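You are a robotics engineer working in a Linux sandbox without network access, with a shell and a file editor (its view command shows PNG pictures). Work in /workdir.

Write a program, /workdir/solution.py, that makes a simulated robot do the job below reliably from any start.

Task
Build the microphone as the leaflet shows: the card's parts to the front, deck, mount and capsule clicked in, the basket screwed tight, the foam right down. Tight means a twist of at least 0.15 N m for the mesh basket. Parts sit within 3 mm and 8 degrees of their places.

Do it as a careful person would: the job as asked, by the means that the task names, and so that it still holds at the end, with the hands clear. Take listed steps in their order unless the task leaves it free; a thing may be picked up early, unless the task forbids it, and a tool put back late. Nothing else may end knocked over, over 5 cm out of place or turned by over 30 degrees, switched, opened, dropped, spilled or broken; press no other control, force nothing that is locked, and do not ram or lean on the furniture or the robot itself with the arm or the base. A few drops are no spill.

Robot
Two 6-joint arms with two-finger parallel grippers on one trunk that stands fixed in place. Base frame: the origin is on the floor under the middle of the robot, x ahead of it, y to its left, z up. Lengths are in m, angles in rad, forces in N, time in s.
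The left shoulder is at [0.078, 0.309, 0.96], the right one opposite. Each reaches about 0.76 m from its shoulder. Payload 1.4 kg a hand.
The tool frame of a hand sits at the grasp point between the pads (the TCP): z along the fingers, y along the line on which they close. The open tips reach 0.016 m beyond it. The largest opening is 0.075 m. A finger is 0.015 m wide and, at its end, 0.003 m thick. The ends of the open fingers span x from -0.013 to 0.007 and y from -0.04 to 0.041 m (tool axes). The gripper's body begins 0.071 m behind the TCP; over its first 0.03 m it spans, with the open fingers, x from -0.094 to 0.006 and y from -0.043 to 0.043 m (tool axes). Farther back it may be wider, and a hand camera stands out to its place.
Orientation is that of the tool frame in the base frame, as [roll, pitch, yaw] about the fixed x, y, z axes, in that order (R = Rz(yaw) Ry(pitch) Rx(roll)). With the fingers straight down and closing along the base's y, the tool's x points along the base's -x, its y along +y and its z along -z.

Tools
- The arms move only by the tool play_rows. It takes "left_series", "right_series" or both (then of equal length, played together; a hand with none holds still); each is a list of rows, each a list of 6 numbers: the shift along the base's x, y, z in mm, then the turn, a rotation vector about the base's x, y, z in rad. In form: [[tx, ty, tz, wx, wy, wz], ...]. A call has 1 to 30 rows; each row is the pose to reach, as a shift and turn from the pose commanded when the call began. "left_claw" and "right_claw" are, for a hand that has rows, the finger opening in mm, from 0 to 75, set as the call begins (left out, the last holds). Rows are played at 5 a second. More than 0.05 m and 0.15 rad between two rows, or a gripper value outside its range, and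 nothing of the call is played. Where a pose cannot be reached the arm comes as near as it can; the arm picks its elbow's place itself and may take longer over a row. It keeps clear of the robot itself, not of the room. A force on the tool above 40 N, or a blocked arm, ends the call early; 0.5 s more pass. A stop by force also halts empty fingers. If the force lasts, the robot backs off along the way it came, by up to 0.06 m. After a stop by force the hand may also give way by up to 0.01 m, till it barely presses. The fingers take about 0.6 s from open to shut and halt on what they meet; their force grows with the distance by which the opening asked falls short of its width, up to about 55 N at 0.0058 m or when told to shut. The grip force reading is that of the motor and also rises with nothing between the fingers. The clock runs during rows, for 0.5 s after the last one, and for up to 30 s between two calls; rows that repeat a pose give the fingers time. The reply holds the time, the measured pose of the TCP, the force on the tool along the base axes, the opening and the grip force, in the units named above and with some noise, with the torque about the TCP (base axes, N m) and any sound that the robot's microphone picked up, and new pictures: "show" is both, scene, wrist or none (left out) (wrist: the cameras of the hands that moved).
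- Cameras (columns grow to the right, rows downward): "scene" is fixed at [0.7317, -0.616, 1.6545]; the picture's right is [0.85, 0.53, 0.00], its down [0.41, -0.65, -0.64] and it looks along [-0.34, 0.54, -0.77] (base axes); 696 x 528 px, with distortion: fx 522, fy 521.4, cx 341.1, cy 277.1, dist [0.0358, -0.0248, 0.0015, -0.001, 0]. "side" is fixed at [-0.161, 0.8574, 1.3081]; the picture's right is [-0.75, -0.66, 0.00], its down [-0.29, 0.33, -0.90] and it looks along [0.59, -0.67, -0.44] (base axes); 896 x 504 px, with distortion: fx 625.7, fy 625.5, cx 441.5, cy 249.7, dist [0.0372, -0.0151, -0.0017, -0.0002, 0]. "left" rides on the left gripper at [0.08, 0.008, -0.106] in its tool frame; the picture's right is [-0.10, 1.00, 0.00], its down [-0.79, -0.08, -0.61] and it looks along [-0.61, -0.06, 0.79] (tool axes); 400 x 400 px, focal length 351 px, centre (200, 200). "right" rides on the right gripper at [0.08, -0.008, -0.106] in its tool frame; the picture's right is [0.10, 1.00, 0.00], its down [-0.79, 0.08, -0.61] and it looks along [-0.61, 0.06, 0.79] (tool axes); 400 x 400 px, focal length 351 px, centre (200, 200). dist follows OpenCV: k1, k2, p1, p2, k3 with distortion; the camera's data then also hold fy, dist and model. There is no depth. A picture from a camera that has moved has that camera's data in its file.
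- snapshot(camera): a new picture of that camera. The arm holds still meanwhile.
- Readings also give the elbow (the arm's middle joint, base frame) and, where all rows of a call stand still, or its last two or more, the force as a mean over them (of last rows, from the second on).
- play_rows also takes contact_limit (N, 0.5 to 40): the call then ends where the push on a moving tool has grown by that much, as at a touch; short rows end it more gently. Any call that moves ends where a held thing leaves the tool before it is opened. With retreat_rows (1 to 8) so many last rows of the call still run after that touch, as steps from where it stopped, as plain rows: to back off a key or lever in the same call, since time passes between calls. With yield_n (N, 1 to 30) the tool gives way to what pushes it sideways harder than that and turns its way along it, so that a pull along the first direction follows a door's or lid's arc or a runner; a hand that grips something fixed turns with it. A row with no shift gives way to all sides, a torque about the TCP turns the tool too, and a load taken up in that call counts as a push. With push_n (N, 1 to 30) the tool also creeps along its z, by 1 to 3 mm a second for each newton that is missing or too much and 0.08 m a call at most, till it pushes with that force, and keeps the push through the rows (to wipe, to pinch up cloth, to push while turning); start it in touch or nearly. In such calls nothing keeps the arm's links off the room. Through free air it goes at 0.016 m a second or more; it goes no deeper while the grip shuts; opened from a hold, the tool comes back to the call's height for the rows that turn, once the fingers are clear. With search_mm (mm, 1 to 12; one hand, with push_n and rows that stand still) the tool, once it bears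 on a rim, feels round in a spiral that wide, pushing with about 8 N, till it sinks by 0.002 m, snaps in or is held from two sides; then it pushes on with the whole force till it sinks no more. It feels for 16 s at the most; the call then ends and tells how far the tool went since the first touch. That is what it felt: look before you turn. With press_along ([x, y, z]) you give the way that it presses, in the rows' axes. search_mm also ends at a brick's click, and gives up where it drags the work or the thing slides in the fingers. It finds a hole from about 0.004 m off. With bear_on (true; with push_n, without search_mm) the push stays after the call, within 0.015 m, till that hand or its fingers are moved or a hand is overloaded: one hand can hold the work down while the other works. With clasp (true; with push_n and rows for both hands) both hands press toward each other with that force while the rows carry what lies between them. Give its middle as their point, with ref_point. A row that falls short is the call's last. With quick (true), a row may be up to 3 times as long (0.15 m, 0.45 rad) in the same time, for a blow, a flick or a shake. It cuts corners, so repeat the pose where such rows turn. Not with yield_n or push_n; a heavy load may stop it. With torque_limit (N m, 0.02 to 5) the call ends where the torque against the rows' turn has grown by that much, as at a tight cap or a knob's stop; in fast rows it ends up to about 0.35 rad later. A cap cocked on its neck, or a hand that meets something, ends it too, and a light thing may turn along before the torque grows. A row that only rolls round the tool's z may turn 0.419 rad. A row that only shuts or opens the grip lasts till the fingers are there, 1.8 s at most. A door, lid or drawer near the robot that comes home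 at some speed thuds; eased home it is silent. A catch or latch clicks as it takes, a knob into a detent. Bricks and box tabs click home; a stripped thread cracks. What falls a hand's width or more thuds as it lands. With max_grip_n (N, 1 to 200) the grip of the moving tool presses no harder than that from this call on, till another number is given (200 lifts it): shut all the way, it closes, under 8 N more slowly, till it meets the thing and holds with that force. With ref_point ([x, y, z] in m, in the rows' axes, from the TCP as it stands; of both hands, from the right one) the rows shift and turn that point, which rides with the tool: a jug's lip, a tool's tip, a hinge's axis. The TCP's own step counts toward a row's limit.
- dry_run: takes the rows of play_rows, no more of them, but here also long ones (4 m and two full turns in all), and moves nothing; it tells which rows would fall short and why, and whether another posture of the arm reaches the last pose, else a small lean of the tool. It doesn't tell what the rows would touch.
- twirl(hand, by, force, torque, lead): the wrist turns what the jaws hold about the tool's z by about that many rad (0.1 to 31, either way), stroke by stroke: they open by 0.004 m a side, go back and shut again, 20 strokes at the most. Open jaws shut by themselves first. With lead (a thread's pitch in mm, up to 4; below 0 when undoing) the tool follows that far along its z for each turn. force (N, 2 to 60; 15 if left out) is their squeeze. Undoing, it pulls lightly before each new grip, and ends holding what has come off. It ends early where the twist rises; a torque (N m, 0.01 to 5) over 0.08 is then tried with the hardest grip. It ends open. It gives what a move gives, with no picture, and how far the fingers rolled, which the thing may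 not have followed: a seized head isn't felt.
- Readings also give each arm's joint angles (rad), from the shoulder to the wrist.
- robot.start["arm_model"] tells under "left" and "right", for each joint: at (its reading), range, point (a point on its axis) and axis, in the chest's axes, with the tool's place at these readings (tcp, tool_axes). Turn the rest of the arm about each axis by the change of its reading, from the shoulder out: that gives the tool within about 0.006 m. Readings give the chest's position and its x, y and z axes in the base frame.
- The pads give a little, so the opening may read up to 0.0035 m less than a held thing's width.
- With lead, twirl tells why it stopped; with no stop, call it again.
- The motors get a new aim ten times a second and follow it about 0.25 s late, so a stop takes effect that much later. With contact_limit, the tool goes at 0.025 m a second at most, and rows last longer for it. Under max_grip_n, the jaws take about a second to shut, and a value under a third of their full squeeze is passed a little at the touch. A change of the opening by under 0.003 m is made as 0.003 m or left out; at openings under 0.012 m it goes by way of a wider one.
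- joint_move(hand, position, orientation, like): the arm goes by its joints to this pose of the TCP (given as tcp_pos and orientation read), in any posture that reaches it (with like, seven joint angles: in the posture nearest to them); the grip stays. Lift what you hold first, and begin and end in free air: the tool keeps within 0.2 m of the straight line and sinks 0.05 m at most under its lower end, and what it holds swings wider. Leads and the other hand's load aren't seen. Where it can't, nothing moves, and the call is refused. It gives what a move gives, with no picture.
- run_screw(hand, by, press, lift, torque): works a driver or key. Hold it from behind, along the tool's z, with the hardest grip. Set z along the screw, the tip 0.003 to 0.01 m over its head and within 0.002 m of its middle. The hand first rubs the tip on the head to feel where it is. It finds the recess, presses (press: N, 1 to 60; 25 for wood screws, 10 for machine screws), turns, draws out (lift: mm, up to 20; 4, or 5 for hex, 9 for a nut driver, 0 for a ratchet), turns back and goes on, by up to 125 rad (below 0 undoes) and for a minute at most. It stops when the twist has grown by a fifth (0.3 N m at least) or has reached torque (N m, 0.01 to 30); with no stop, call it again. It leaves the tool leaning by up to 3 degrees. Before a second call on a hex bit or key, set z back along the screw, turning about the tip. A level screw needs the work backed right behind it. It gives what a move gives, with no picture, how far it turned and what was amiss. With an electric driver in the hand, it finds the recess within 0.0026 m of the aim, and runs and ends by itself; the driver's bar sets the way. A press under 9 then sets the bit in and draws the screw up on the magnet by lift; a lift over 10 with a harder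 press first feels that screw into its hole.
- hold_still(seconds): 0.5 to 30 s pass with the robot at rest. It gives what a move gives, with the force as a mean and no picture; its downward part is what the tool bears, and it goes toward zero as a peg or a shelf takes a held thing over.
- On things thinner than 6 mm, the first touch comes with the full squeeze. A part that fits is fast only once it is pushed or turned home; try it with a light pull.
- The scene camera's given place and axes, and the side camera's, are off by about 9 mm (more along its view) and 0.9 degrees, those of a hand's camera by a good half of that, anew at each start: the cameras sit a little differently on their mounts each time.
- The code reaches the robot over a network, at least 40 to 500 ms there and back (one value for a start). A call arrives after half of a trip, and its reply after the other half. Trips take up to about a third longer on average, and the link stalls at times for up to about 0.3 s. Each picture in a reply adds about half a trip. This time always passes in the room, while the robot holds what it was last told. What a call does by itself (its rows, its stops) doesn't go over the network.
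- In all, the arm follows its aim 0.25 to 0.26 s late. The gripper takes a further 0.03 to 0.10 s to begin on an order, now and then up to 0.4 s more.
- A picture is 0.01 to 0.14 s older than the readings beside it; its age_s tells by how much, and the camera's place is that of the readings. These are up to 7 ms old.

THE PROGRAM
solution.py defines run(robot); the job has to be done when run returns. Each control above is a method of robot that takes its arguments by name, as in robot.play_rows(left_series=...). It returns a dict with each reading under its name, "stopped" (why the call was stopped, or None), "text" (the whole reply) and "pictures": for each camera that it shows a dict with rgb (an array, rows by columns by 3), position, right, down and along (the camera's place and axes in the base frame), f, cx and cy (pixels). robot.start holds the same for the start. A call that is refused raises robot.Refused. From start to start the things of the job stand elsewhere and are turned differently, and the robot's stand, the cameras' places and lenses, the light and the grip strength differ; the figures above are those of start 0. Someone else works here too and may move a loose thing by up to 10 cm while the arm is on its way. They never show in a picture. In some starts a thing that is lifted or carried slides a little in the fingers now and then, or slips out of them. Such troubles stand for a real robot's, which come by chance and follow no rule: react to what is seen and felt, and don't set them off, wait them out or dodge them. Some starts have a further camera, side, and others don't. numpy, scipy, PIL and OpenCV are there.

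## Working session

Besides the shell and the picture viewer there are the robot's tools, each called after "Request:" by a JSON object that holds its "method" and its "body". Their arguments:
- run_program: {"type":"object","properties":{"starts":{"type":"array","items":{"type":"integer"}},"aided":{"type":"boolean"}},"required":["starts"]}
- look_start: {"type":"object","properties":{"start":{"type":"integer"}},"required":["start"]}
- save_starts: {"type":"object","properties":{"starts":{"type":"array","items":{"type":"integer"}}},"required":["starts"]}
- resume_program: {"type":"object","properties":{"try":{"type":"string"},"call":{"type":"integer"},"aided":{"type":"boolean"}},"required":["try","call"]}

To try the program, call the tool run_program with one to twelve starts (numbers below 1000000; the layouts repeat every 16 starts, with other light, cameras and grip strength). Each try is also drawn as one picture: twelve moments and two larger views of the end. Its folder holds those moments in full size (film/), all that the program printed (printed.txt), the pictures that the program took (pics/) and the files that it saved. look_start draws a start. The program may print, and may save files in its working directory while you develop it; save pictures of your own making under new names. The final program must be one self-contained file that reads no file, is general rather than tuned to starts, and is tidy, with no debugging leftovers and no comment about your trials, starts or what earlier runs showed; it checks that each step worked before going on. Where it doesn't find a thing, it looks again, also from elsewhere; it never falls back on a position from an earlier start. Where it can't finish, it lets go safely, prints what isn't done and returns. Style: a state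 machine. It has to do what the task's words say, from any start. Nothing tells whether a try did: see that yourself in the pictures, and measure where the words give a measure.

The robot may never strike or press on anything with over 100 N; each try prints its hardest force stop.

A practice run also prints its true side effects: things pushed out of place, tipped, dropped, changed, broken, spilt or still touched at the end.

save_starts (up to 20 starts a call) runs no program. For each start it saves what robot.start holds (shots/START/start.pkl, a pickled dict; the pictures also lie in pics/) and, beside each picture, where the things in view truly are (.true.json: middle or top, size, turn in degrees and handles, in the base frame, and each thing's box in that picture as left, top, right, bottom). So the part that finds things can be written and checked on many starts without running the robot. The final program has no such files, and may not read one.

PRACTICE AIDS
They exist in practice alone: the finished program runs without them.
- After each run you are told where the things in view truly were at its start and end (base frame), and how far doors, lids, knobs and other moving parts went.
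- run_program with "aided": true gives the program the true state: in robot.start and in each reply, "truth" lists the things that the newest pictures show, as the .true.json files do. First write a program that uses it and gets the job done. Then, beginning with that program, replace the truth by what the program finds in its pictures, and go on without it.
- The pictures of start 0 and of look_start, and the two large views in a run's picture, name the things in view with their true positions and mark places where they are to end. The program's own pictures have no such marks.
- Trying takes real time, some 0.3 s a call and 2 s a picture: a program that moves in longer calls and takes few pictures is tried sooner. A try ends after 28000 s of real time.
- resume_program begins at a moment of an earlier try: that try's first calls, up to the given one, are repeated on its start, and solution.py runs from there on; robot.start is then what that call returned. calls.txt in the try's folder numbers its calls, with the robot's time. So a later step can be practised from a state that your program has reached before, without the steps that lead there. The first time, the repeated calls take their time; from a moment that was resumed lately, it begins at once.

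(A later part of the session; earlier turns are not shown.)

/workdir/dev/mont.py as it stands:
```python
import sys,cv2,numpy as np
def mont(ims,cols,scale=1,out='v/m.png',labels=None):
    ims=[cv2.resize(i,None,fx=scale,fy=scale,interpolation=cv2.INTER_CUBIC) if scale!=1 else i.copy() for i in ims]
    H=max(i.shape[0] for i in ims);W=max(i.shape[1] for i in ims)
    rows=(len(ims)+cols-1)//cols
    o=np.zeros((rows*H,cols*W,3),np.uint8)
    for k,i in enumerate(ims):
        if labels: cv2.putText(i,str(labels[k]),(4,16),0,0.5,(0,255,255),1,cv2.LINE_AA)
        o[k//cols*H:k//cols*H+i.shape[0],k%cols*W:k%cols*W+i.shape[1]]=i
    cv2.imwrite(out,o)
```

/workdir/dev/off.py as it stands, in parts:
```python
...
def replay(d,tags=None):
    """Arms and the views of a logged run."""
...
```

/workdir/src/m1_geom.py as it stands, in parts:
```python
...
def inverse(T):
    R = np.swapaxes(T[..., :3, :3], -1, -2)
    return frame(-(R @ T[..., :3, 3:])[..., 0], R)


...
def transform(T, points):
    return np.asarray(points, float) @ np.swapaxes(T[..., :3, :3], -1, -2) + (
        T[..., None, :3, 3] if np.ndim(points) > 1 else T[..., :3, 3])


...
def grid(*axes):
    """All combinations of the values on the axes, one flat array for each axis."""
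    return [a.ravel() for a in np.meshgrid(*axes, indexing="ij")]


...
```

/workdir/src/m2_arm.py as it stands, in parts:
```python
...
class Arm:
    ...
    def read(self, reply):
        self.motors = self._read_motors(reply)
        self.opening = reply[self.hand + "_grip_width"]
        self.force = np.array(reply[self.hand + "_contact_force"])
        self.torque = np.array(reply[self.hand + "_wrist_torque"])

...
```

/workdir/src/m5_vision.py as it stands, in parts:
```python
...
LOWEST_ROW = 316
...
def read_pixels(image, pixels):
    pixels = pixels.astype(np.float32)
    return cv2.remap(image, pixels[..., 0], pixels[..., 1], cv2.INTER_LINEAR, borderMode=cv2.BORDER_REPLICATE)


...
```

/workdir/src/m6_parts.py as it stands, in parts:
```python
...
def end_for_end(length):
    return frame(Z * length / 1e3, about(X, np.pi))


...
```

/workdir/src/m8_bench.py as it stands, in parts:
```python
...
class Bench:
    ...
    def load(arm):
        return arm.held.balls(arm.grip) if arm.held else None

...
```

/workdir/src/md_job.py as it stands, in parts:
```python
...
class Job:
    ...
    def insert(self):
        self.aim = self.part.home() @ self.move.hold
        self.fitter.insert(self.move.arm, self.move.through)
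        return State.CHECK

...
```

```bash
cd /workdir && cat dev/ends.py; sed -n 1,120p src/m7_find.py
```

```text
"""collects views of the mount with its right pose -> cache/ends.pkl"""
exec(open('/workdir/dev/replay.py').read().split("if __name__")[0])
out=[]
for run in [os.path.basename(r) for r in sorted(glob.glob('/workdir/runs/04[345]*')+glob.glob('/workdir/runs/038*')) if os.path.exists(r+'/log.pkl')]:
    d=pickle.load(open(f'/workdir/runs/{run}/log.pkl','rb'));L=open(f'/workdir/runs/{run}/trace.txt').read().split('\n')
    flip=end_for_end(29) if run=='045_start60' else np.eye(4)
    EXS=[e for e in pickle.load(open(f'/workdir/runs/{run}/ex.pkl','rb')) if e['part']=='mount']
    for e in EXS:
        if e['q']['mount'][0]<.7: continue
        for v in e['views']:
            p=d['log'][e['call']-1]['reply']['pictures'][v['hand']]
            out.append(dict(run=run,call=e['call'],kind='held' if e['held'] else 'ex',rgb=p['rgb'],f=p['f'],camera=v['camera'],tint=v['tint'],pose=dict(v['matched'])['mount']@flip,things=v['matched']+v['hiding']))
    for k,l in enumerate(L):
        w=l.split()
        if len(w)>1 and w[1]=='marks' and 'find' not in L[k+1]:
            n=int(w[0]);st=[f for f in sorted(glob.glob(f'/workdir/runs/{run}/c*_choose.state')) if int(os.path.basename(f)[1:5])<=n][-1]
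            job,_=job_at(run,os.path.basename(st)[1:-6],False);r=d['log'][n-1]['reply'];b=job.bench;part=b.parts[4]
            for a in job.rig.arms.values(): a.read(r)
            (h,p),=r['pictures'].items();V=b.steady([View(Stance(job.rig.arms[h]),p,b.tint[h])]);F=b.finder(V,[part])
            later=[dict(e['views'][0]['matched'])['mount']@flip for e in EXS if e['call']>n][0]
            s=F.refine(MOUNT,later,AT_REST,FROM_AFAR)
            out.append(dict(run=run,call=n,kind='ends',rgb=p['rgb'],f=p['f'],camera=V[0].camera.pose(),tint=b.tint[h],pose=s.pose,things=[]))
pickle.dump(out,open('/workdir/cache/ends.pkl','wb'));print(collections.Counter(o['kind'] for o in out))


# ----------------------------------------------------------------------------- finding things

COLOUR_LOW, COLOUR_STEP = np.array([-1.5, -1.9, -2.7, 0]), np.array([0.1, 0.1, 0.3, 0.06])
COLOUR_BINS = (34, 32, 14, 7)
COARSE_PIXELS = np.stack(np.meshgrid(np.arange(0, 400, 2), np.arange(0, LOWEST_ROW, 2)), -1)
SIGHT_LINES = unit(np.array([v for v in itertools.product(range(-2, 3), repeat=3) if np.abs(v).max() == 2]))
DEVICE_TOP = 0.836
AT_REST = np.array([0.004, 0.004, 0.0004, 0.004, 0.004, 0.08])
IN_NEST = np.array([0.001, 0.001, 0.0005, 0.02, 0.02, 0.03])
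LEANING = np.array([0.003, 0.003, 0.002, 0.08, 0.08, 0.08])


@functools.cache
def surface(shape, count=400):
    """Evenly spread points on a shape with their normals and materials, the sight lines open to them, and its area."""
    triangles, normals = (np.vstack([getattr(solid, name) for solid in shape.solids]) for name in ("triangles", "facing"))
    materials = np.concatenate([np.full(len(solid.facing), solid.material) for solid in shape.solids])
    areas = np.cumsum(norm(np.cross(triangles[:, 1] - triangles[:, 0], triangles[:, 2] - triangles[:, 0])) / 2)
    which, a, b = Halton(3, seed=0).random(3 * count).T
    which = np.searchsorted(areas, which * areas[-1])
    points = np.einsum("kn,nkj->nj", [1 - np.sqrt(a), np.sqrt(a) * b, np.sqrt(a) * (1 - b)], triangles[which])
    bare = ~np.any([solid.contains(points + normals[which] * 1e-5) for solid in shape.solids], 0)
    points, which = points[bare][:count], which[bare][:count]
    eyes = shape.centre + SIGHT_LINES * 10 * shape.radius
    open_ = [(cast(points - eye, [(shape, frame(-eye))])[0] > 0.999) | (((eye - points) * normals[which]).sum(1) < 0)
             for eye in eyes]
    return np.float32(points), np.float32(normals[which]), materials[which], np.array(open_), areas[-1] * bare.mean()


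def colour_density(colours, material):
    middle, spread = np.float32(COLOURS[MATERIALS[material]])
    return 0.036 / spread.prod() * (1 + (((colours - middle) / spread) ** 2).sum(-1) / 5) ** -4.5


class Evidence:
    """How much likelier some views get when a shape is added to the things that are already placed."""

    def __init__(self, views, things):
        self.views = views
        self.eyes = np.array([view.camera.pose() for view in views])
        colours = np.array([view.colours[:LOWEST_ROW] for view in views])
        cells = np.clip(((colours - COLOUR_LOW) / COLOUR_STEP).astype(int), 0, np.array(COLOUR_BINS) - 1)
        cells = np.ravel_multi_index(np.moveaxis(cells, -1, 0), COLOUR_BINS)
        counts = np.bincount(cells.ravel(), minlength=np.prod(COLOUR_BINS)).reshape(COLOUR_BINS) / cells.size
        self.colours = colours
        self.common = np.float32(gaussian_filter(counts, 0.6).ravel() / COLOUR_STEP.prod() + 0.003)[cells]
        self.depth, self.usual = np.full(cells.shape, np.inf, np.float32), self.common.copy()
        self._odds = {}
        for k, view in enumerate(views):
            self._paint(k, [*things, *view.fingers])

    def _paint(self, k, things):
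        view = self.views[k]
        depth, _, material, _ = cast(view.rays(COARSE_PIXELS.reshape(-1, 2)), scene_in(view, things))
        depth, material = (a.reshape(COARSE_PIXELS.shape[:2]).repeat(2, 0).repeat(2, 1) for a in (depth, material))
        front = depth < self.depth[k]
        self.depth[k][front], self.usual[k][front] = depth[front], self.common[k][front]
        for kind in set(np.unique(material[front])) - {0}:
            where = front & (material == kind)
            self.usual[k][where] = (self.common[k][where] + colour_density(self.colours[k][where], kind)) / 2

    def add(self, thing):
        for k in range(len(self.views)):
            self._paint(k, [thing])
        self._odds = {}

    def odds(self, shape):
        """For each view and each of the shape's materials, the log odds of every pixel; and those materials."""
        if shape not in self._odds:
            kinds = np.unique([solid.material for solid in shape.solids])
            ratios = [colour_density(self.colours, kind) / self.usual for kind in kinds if kind]
            ratios = [np.max(ratios, 0).clip(min=1)] * (0 in kinds) + ratios
            self._odds = {shape: (np.log(np.clip(np.stack(ratios, 1), 0.1, 12)), kinds)}
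        return self._odds[shape]

    def guess(self, shape, poses, count):
        """The log odds of a shape in each of many poses, reckoned from so many points of its surface."""
        points, normals, materials, open_, area = surface(shape)
        points, normals, count = points[:count], normals[:count], min(count, len(points))
        odds, kinds = self.odds(shape)
        layer = np.searchsorted(kinds, materials[:count]) * odds[0, 0].size
        total = np.zeros(len(poses))
        for k, view in enumerate(self.views):
            local = np.float32(inverse(self.eyes[k]) @ poses)
            middle = transform(local, shape.centre)
            rows = np.nonzero((np.abs(middle[:, :2]).max(1) < 0.57 * middle[:, 2] + shape.radius) & (middle[:, 2] > 0.03))[0]
            local = local[rows]
            eye = inverse(local)[:, :3, 3]
            x, y, z = np.moveaxis(local[:, :3, :3] @ points.T + local[:, :3, 3:], 1, 0)
            z = np.maximum(z, 0.02)
            u, v = (np.rint(a / z * np.float32(view.focal) + np.float32(c)).astype(np.int32) for a, c in zip((x, y), view.centre))
            shown = (u >= 0) & (u < 400) & (v >= 0) & (v < LOWEST_ROW)
            pixel = (v * 400 + u) * shown
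            shown &= open_[((eye - shape.centre) @ SIGHT_LINES.T).argmax(1), :count] & (z < self.depth[k].take(pixel) + 0.004)
            size = np.maximum(np.float32(eye) @ normals.T - (points * normals).sum(1), 0) / (z * z * z)
            total[rows] += (odds[k].take(pixel + layer) * size * shown).sum(1) * view.focal ** 2 * area / count
        return total

    def weigh(self, shape, pose):
        """The log odds of a shape in one pose, and the number of pixels that it shows with, for each view."""
        odds, kinds = self.odds(shape)
        result = np.zeros((len(self.views), 2))
        for k, view in enumerate(self.views):
            local = inverse(self.eyes[k]) @ pose
            corners = view.project(transform(local, shape.corners))
            low, high = (np.clip(c, 0, (400, LOWEST_ROW)).astype(int) for c in (corners.min(0), corners.max(0) + 1))
            step = 1 + int(np.sqrt((high - low).prod()) / 70)
            u, v = grid(*(np.arange(a, b, step) for a, b in zip(low, high)))
            depth, _, material, _ = cast(view.rays(np.c_[u, v]), [(shape, local)])
            shown = depth < self.depth[k, v, u] + 0.004
            result[k] = np.array([odds[k, np.searchsorted(kinds, material[shown]), v[shown], u[shown]].sum(), shown.sum()]) * step ** 2
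        return result.T

    def darkness(self, mark, poses):
        """How much the pictures speak for a dark mark in each of these poses, in pixels."""
        total = np.zeros(len(poses))
        for k, view in enumerate(self.views):
            local = transform(inverse(self.eyes[k]) @ poses, mark.points)
```

```bash
cd /workdir && sed -n 120,300p src/m7_find.py
```

```text
            local = transform(inverse(self.eyes[k]) @ poses, mark.points)
            pixels, middle = view.project(local), local.mean(1)
            shown = (view.shows(pixels) & (local[..., 2] < read_pixels(self.depth[k].clip(max=9), pixels) + 0.004)).all(1)
            facing = np.maximum(-((poses[:, :3, 2] @ self.eyes[k][:3, :3]) * middle).sum(1), 0)
            contrast = read_pixels(np.ascontiguousarray(view.colours[..., 2]), pixels) @ mark.weights
            total += shown * mark.area * facing * view.focal ** 2 / middle[:, 2] ** 3 * (contrast / mark.contrast - 0.5)
        return total

    def climb(self, shape, poses, spread, rounds, count, constrain=lambda poses: poses):
        """Improve each pose by ever smaller random nudges. Returns them, best first."""
        random = np.random.default_rng(0)
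        for scale in np.geomspace(1, 0.2, rounds):
            nudges = random.normal(size=(12, len(poses), 6)) * spread * scale
            nudges[0] = 0
            trials = constrain(nudged(poses @ frame(shape.centre), nudges) @ frame(-shape.centre))
            scores = self.guess(shape, trials.reshape(-1, 4, 4), count).reshape(len(nudges), -1)
            poses = trials[scores.argmax(0), np.arange(len(poses))]
        return poses[np.argsort(-scores.max(0))]


def distinct(poses, turns, pivot, apart, angle, count):
    """The first few poses that differ from each other by a shift of the pivot or by a turn."""
    chosen = []
    while len(poses) and len(chosen) < count:
        chosen.append(poses[0])
        alike = np.einsum("nij,tij->nt", poses[:, :3, :3], (poses[0] @ turns)[:, :3, :3]).max(1) >= 1 + 2 * np.cos(angle) - 1e-9
        poses = poses[~alike | (norm(transform(poses, pivot) - transform(poses[0], pivot)) > apart)]
    return np.array(chosen)


def attitudes(part, rests):
    """The different poses at the origin that these rests of a part come to, turned all round."""
    poses = np.vstack([turned(Z, ALL_ROUND) @ rest for rest in rests])
    return distinct(poses, part.turns, ORIGIN, 0.1, 0.3, len(poses))


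class Sighting(NamedTuple):
    """A pose with its log odds, its size in pixels and the share of its edges that the pictures have."""
    pose: np.ndarray
    odds: float
    size: float
    agreement: float

    def is_sure(self):
        return self.agreement > 0.58 and self.odds > 0.1 * self.size > 15

    def merit(self):
        return (max(self.odds, 0) + 0.3 * self.size) * self.agreement ** 1.5


class Finder:
    """Finds where a part lies on the bench, from some views."""

    def __init__(self, views, things, shelves):
        self.views, self.things, self.shelves = views, list(things), shelves
        self.evidence = Evidence(views, things)

    def ground(self, points):
        """The height of what lies under these points."""
        height = np.full(points.shape[:-1], TABLE)
        for shelf in self.shelves:
            over = shelf.distance(points * [1, 1, 0] + Z * shelf.pose[2, 3]) < 0
            height[over] = np.maximum(height[over], shelf.top())
        return height

    def grounded(self, shape, poses):
        points = transform(poses, shape.outer)
        return shifted(poses, Z * (self.ground(points) - points[..., 2]).max(-1)[..., None])

    def overlap(self, shape, poses):
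        """The share of a shape that would lie inside the things already placed, in each pose."""
        points = transform(poses, (surface(shape)[0][:12] + shape.centre) / 2)
        inside = np.zeros(points.shape[:-1], bool)
        for thing in self.things:
            local = transform(inverse(thing.pose()), points)
            near = norm(local - thing.shape.centre) < thing.shape.radius
            inside[near] |= np.any([solid.contains(local[near]) for solid in thing.shape.solids], 0)
        return inside.mean(-1)

    def candidates(self, part, low, high):
        """Likely poses of a part whose middle lies between two corners on the ground."""
        shape, evidence = part.shape, self.evidence
        step = np.clip(shape.radius / 3.5, 0.006, 0.02)
        x, y = grid(*(np.arange(a, b + step, step) for a, b in zip(low, high)))
        places = np.c_[x, y, 0 * x]
        places = frame(places + Z * self.ground(places)[:, None])
        ways = attitudes(part, [*part.rests, *part.leans])
        poses = places[:, None] @ ways[np.random.default_rng(0).integers(len(ways), size=(len(x), 2))]
        poses = poses.reshape(-1, 4, 4)
        poses = poses[np.argsort(-evidence.guess(shape, poses, 16))[:1500]]
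        poses = poses[np.lexsort([-evidence.guess(shape, poses, 64), self.overlap(shape, poses) > 0.25])]
        peaks = transform(distinct(poses, part.turns, shape.centre, shape.radius, np.pi, 3), shape.centre)
        poses = (frame(peaks * [1, 1, 0])[:, None] @ ways).reshape(-1, 4, 4)
        ground = functools.partial(self.grounded, shape)
        poses = evidence.climb(shape, poses, [step, step, 0, 0, 0, 0.25], 6, 100, ground)
        poses = poses[np.argsort(self.overlap(shape, poses) > 0.25, kind="stable")]
        level = distinct(poses, part.turns, shape.centre, 0.008, 0.6, 4)
        middle = frame(transform(level[0], shape.centre))
        level = np.vstack([level, middle @ turned(Z, [np.pi]) @ inverse(middle) @ level[0]])
        level = evidence.climb(shape, level, [0.003, 0.003, 0, 0, 0, 0.12], 8, 400, ground)
        leaning = evidence.climb(shape, np.vstack([level, level]), [0.004, 0.004, 0, 0.25, 0.25, 0.2], 14, 300, ground)
        return level, distinct(leaning, part.turns, shape.centre, 0.008, 0.4, 3)

    def refine(self, shape, pose, spread, stages=(7, 4, 2.5)):
        """The sighting that fits the edges best, near a pose."""
        shown = self.evidence.weigh(shape, pose)[1]
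        thing = loose(pose, shape, spread, pivot=shape.centre)
        sights = [(self.views[k], [thing], [*self.things, *self.views[k].fingers]) for k in np.argsort(-shown)[:5] if shown[k]]
        fit = Fit(sights, thing.unknowns, stages)
        odds, size = self.evidence.weigh(shape, thing.pose()).sum(1)
        return Sighting(rigid(thing.pose()), odds, size, fit.agreement(thing)[0])

    def find(self, part, low, high, nests=()):
        """The best sighting of a part between two corners on the ground, or in one of its nests."""
        level, leaning = self.candidates(part, low, high)
        options = [self.refine(part.shape, pose, AT_REST) for pose in level]
        options += [self.refine(part.shape, pose, IN_NEST) for pose in (self.likeliest(part, nests) if len(nests) else ())]
        best = max(options, key=Sighting.merit)
        tilted = [self.refine(part.shape, pose, LEANING) for pose in leaning]
        tilted = [s for s in tilted if abs((self.grounded(part.shape, s.pose) - s.pose)[2, 3]) < 0.004]
        tilted = max(tilted, key=Sighting.merit, default=best)
        askew = np.abs(tilted.pose[2, :3] - best.pose[2, :3]).max() > 0.07
        best = tilted if askew and tilted.merit() > 1.04 * best.merit() else best
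        return best._replace(pose=self.by_mark(part, best.pose)) if part.mark else best

    def by_mark(self, part, pose):
        """Of the poses that look alike but for the part's mark, the one with the mark where the pictures have it."""
        poses = pose @ part.mark.turns
        return poses[self.evidence.darkness(part.mark, poses).argmax()]

    def likeliest(self, part, poses):
        """A few different ones of these poses that suit the colours in the pictures best."""
        poses = poses[np.argsort(-self.evidence.guess(part.shape, poses, 200))]
        return distinct(poses, part.turns, part.shape.centre, 0.003, 0.12, 5)

    def find_leaflet(self, board):
        """The best sighting of the leaflet, which stands beside the board."""
        def best_near(poses):
            return max((self.refine(LEAFLET, pose, [0.02, 0.02, 0, 0, 0, 0.04], (20, 14, 9, 5, 2.5)) for pose in poses),
                       key=lambda sighting: sighting.agreement ** 6 * sighting.size)

        x, y, side = grid((-0.03, 0.015, 0.06), np.arange(0.47, 0.72, 0.025), (-1, 1))
        rough = best_near(board @ frame(np.c_[x, side * y, 0 * x + TABLE - MAT])).pose
        x, yaw = grid((-0.02, 0, 0.02), (-0.06, 0, 0.06))
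        return best_near(rough @ frame(X * x[:, None], about(Z, yaw)))

    def devices(self, board):
        """Blocks that cover whatever stands behind the board, from where the bare table ends."""
        xs, ys = np.arange(0.114, 0.22, 0.003), np.arange(-0.47, 0.48, 0.02)
        y, x = grid(ys, xs)
        points = transform(board, np.c_[x, y, 0 * x + TABLE - MAT])
        bare, seen = np.zeros((2, len(x)))
        for view, eye, depth in zip(self.views, self.evidence.eyes, self.evidence.depth):
            local = transform(inverse(eye), points)
            pixels = view.project(local)[:, None]
            shown = view.shows(pixels)[:, 0] & (local[:, 2] > 0) & (read_pixels(depth.clip(max=9), pixels)[:, 0] > local[:, 2])
            weight = shown * (eye[0, 3] < points[:, 0]) / local[:, 2] ** 2
            bare += weight * view.likeness(np.full(len(x), MATERIALS.index("table")), pixels)[:, 0]
            seen += weight
        taken = ((bare + 1) / (seen + 2) < 0.35).reshape(len(ys), len(xs))
        taken = taken & np.c_[taken[:, 2:], np.ones((len(ys), 2), bool)]
        taken[:, -1] = True
        known = (seen.reshape(taken.shape) > 0).mean(1) > 0.5
        blocks = []
        for low, high in itertools.pairwise((-1, -0.3, -0.15, 0, 0.15, 0.3, 1)):
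            near = known & (ys > low - 0.08) & (ys < high + 0.08)
            front = np.percentile(xs[taken.argmax(1)][near], 25) if near.sum() > 2 else xs[0]
            blocks.append(box_between((front - 0.007, low - 0.01, -0.05), (0.6, high + 0.01, DEVICE_TOP - MAT), board))
        return blocks

    def accept(self, shape, pose):
        self.things.append(fixed(pose, shape))
        self.evidence.add(self.things[-1])
```

```bash
cd /workdir && sed -n 1,140p src/m5_vision.py; grep -n "examine" dev/trace.py; grep -n "tell_ends\|darkness\|marks" dev/trace.py
```

```text
# ----------------------------------------------------------------------------- pictures

LOWEST_ROW = 316
WOBBLE = np.r_[[0.0006] * 3, [0.002] * 3]


class Placed:
    """Something with a shape whose pose follows from unknowns."""

    def __init__(self, place, unknowns=(), shape=None, name=""):
        self.place, self.unknowns, self.shape, self.name = place, list(unknowns), shape, name

    def pose(self):
        return self.place(*(u.value for u in self.unknowns))

    def linearised(self, columns, size):
        """The pose, and its twist about the room's origin for each standardised unknown in columns."""
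        pose, twists = self.pose(), np.zeros((6, size))
        for k, unknown in enumerate(self.unknowns):
            if unknown in columns:
                values = [u.value for u in self.unknowns]
                values[k] = unknown.value + unknown.root.T * 1e-3
                change = difference(self.place(*values), pose) * 1e3
                change[:, :3] += np.cross(pose[:3, 3], change[:, 3:])
                twists[:, columns[unknown]] += change.T
        return pose, twists


def fixed(pose, shape, name=""):
    return Placed(lambda: pose, (), shape, name)


def loose(pose, shape, spread, name="", pivot=ORIGIN):
    """A thing near a pose, free to shift and to turn about its pivot by the spreads, in the room's axes."""
    middle = pose @ frame(pivot)
    return Placed(lambda x: nudged(middle, x) @ frame(-pivot), [Unknown(np.maximum(spread, 1e-6))], shape, name)


class Stance(Placed):
    """Where a hand was when a reply came."""

    def __init__(self, arm):
        motors = arm.motors

        def place(errors, wobble):
            return arm.base(errors) @ chain(bent_joints(motors, errors))[0] @ small_motion(wobble)

        super().__init__(place, [arm.errors, Unknown(WOBBLE)])
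        self.arm, self.opening = arm, arm.opening

    def carrying(self, local, unknowns=(), shape=None, name=""):
        """Something that rides on this hand; local gives its pose in the tool frame."""
        count = len(self.unknowns)
        return Placed(lambda *v: self.place(*v[:count]) @ local(*v[count:]), [*self.unknowns, *unknowns], shape, name)

    def fingers(self):
        return [self.carrying(lambda s=side: frame(Y * s * self.opening / 2), (), FINGERS[side], "finger")
                for side in FINGERS]


class View:
    """A hand camera's picture."""

    def __init__(self, stance, picture, tint):
        self.stance, self.focal = stance, picture["f"]
        self.centre = np.array([picture["cx"], picture["cy"]]) - 0.5
        self.camera = stance.carrying(stance.arm.camera_seat, [stance.arm.errors])
        self.rgb, self.fingers = picture["rgb"], stance.fingers()
        self.balance(tint)

    def balance(self, tint):
        """Take colours against the one that the mat has in this camera."""
        self.image = cv2.GaussianBlur(self.rgb / np.float32(tint), (0, 0), 0.55)
        soft = cv2.GaussianBlur(self.image, (0, 0), 0.6) + np.float32(0.06)
        light = np.log(soft.mean(2))
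        contrast = np.sqrt(cv2.blur((light - cv2.blur(light, (7, 7))) ** 2, (5, 5)))
        self.colours = np.dstack([np.log(soft[..., 0] / soft[..., 1]), np.log(soft[..., 2] / soft[..., 1]),
                                  light, contrast])
        self._misfits = {}

    def misfit(self, material, shaded):
        """How many spreads, squared, each pixel's colour lies from a material's, which may be in the shade."""
        if (material, shaded) not in self._misfits:
            middle, spread = np.float32(COLOURS[MATERIALS[material]])[:, :3]
            error, shade = (self.colours[..., :3] - middle) / spread, SHADE / spread
            depth = shaded * np.clip(error @ shade / (shade @ shade + 1.5), 0, 1.2)
            self._misfits[material, shaded] = ((error - depth[..., None] * shade) ** 2).sum(2) + 1.5 * depth ** 2
        return self._misfits[material, shaded]

    def likeness(self, materials, pixels, shaded=False):
        """How well the pixels in each row suit that row's material, from 0 to 1."""
        result = np.ones(pixels.shape[:-1], np.float32)
        for material in set(materials) - {0}:
            rows = materials == material
            result[rows] = 1 / (1 + (read_pixels(self.misfit(material, shaded), pixels[rows]) / 7) ** 2)
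        return result

    def project(self, local):
        return local[..., :2] / np.maximum(local[..., 2:], 1e-3) * self.focal + self.centre

    def rays(self, pixels):
        return np.concatenate([(pixels - self.centre) / self.focal, np.ones(pixels.shape[:-1] + (1,))], -1)

    def shows(self, pixels, border=3):
        return (pixels > border).all(-1) & (pixels[..., 0] < 399 - border) & (pixels[..., 1] < LOWEST_ROW)


def read_pixels(image, pixels):
    pixels = pixels.astype(np.float32)
    return cv2.remap(image, pixels[..., 0], pixels[..., 1], cv2.INTER_LINEAR, borderMode=cv2.BORDER_REPLICATE)


def passing(directions, centre, radius):
    """Which rays from the camera pass through a ball."""
    return np.nonzero(centre @ centre - np.maximum(directions @ centre, 0) ** 2 <= radius ** 2)[0]


def cast(rays, scene):
    """Depth, thing number, material and normal at which rays from the camera first meet a scene of (shape, pose)."""
    depth, thing = np.full(len(rays), np.inf), np.full(len(rays), -1)
    material, normal = np.zeros(len(rays), int), np.zeros((len(rays), 3))
    directions = unit(rays)
    for number, (shape, pose) in enumerate(scene):
        R, place = pose[:3, :3], pose[:3, 3]
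        within = passing(directions, R @ shape.centre + place, shape.radius)
        for solid in shape.solids if len(within) else ():
            near = within[passing(directions[within], R @ solid.centre + place, solid.radius)]
            if len(near):
                reach, normals = solid.hit(-place @ R, rays[near] @ R)
                first = reach < depth[near]
                near = near[first]
                depth[near], thing[near], material[near] = reach[first], number, solid.material
                normal[near] = normals[first] @ R.T
    return depth, thing, material, normal


class Traces:
    """Points of one thing in one view, each with the places across its edge where the picture has a like edge."""
48:_examine = Bench.examine
51:    r = _examine(self, arms, parts, spreads, stages, trials)
62:Bench.examine = _drawn
75:wrap(Evidence, 'darkness', lambda s, r, m, p: f'  marks {r}' if len(r) == 2 else '')
```

```bash
cd /workdir && cat > dev/ends2.py <<'EOF'
exec(open('/workdir/dev/replay.py').read().split("if __name__")[0])
D=pickle.load(open('/workdir/cache/ends.pkl','rb'))
import sys
sys.path.insert(0,'/workdir/dev')
from mont import mont
ims=[];lab=[]
pts=np.transpose(grid(np.linspace(-5.6,5.6,29),np.linspace(-3,3,15),[29]))/1e3
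for o in D:
    img=cv2.GaussianBlur(o['rgb']/np.float32(o['tint']),(0,0),0.55)
    for e,turn in enumerate([np.eye(4),end_for_end(29)]):
        P=inverse(o['camera'])@o['pose']@turn
        loc=transform(P,pts);mid=loc.mean(0)
        px=loc[:,:2]/loc[:,2:]*o['f']+199.5
        area=11.2*6e-6*max(-(P[:3,2]@mid),0)*o['f']**2/mid[2]**3
        if area<40 or px.min()<3 or px[:,1].max()>LOWEST_ROW or px[:,0].max()>396: continue
        rays=np.c_[(px-199.5)/o['f'],np.ones(len(px))]
        scene=[(globals()[n.upper()] if isinstance(n,str) and n.upper() in globals() else None,p) for n,p in o['things']]
        L=read_pixels(np.log(img.mean(2)+0.06).astype(np.float32),px[:,None])[:,0]
        A=np.c_[pts[:,:2],np.ones(len(pts))];r=L-A@np.linalg.lstsq(A,L,rcond=None)[0]
        c=px.mean(0).astype(int);crop=cv2.getRectSubPix(o['rgb'],(60,60),tuple(map(float,c)))
        ims.append(cv2.resize(crop,(120,120),interpolation=cv2.INTER_CUBIC));lab.append(f"{'S' if e==0 else 'P'} {r.std():.2f} {area:.0f}")
        print(o['run'],o['call'],o['kind'],'slot' if e==0 else 'plain',f'{area:.0f} {r.std():.3f}')
order=np.argsort([l for l in lab])
mont([ims[k] for k in order],12,1,'/tmp/m.png',[lab[k] for k in order])
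EOF
OMP_NUM_THREADS=1 python3 dev/ends2.py | awk '{print $3,$4,$5,$6}' | sort -k2,2 -k4,4n | awk '{printf "%s | ", $0} END {print ""}'
```

```text
held plain 303 0.018 | held plain 110 0.020 | ex plain 196 0.022 | ex plain 95 0.022 | ex plain 131 0.027 | ex plain 154 0.027 | ex plain 193 0.031 | held plain 105 0.032 | ex plain 181 0.033 | ex plain 193 0.033 | ex plain 192 0.035 | ends plain 209 0.037 | ex plain 117 0.039 | held plain 232 0.039 | ex plain 118 0.040 | ex plain 86 0.048 | ex plain 105 0.049 | ex plain 51 0.058 | held plain 115 0.087 | held plain 135 0.087 | ex plain 60 0.102 | ex plain 46 0.104 | held plain 137 0.104 | held plain 228 0.110 | ex plain 50 0.116 | held plain 131 0.176 | held plain 133 0.219 | held slot 225 0.112 | held slot 173 0.115 | ends slot 139 0.132 | held slot 173 0.134 | held slot 251 0.150 | held slot 256 0.150 | held slot 249 0.159 | held slot 227 0.166 | held slot 195 0.170 | held slot 246 0.170 | held slot 287 0.171 | held slot 170 0.172 | held slot 285 0.173 | held slot 248 0.175 | ex slot 75 0.178 | held slot 246 0.185 | held slot 248 0.185 | held slot 285 0.185 | ex slot 100 0.188 | held slot 289 0.189 | held slot 198 0.190 | held slot 202 0.190 | held slot 290 0.194 | ex slot 71 0.196 | ex slot 97 0.201 | ends slot 135 0.212 | held slot 286 0.217 | held slot 203 0.219 | held slot 286 0.223 | held slot 289 0.226 | ex slot 110 0.227 | ex slot 93 0.233 | ex slot 97 0.233 | ex slot 72 0.239 | ends slot 243 0.241 | ex slot 96 0.243 | held slot 202 0.243 | ex slot 125 0.247 | ex slot 99 0.253 | ex slot 80 0.258 | ex slot 97 0.260 | ends slot 251 0.271 | ex slot 101 0.271 | ex slot 92 0.274 | held slot 41 0.286 | held slot 288 0.296 | ex slot 106 0.299 | held slot 286 0.302 | ex slot 101 0.304 | ex slot 201 0.305 | ends slot 276 0.313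 | ex slot 110 0.322 | ex slot 123 0.336 | ex slot 220 0.337 | ex slot 258 0.340 | ends slot 301 0.343 | ex slot 213 0.345 | ex slot 81 0.348 | ex slot 136 0.353 | ex slot 207 0.359 | ex slot 196 0.367 | ex slot 203 0.377 | ends slot 207 0.386 | ex slot 212 0.408 | ex slot 218 0.416 | ex slot 192 0.418 | ex slot 197 0.421 | ends slot 262 0.422 | ex slot 236 0.424 | ex slot 222 0.436 | ex slot 242 0.440 | ends slot 202 0.444 | ex slot 179 0.466 | ex slot 165 0.468 | ex slot 191 0.482 | ex slot 167 0.483 | ex slot 180 0.487 | ends slot 221 0.488 | held slot 442 0.490 | ex slot 123 0.531 | ex slot 221 0.575 | ends slot 237 0.627 | 
```

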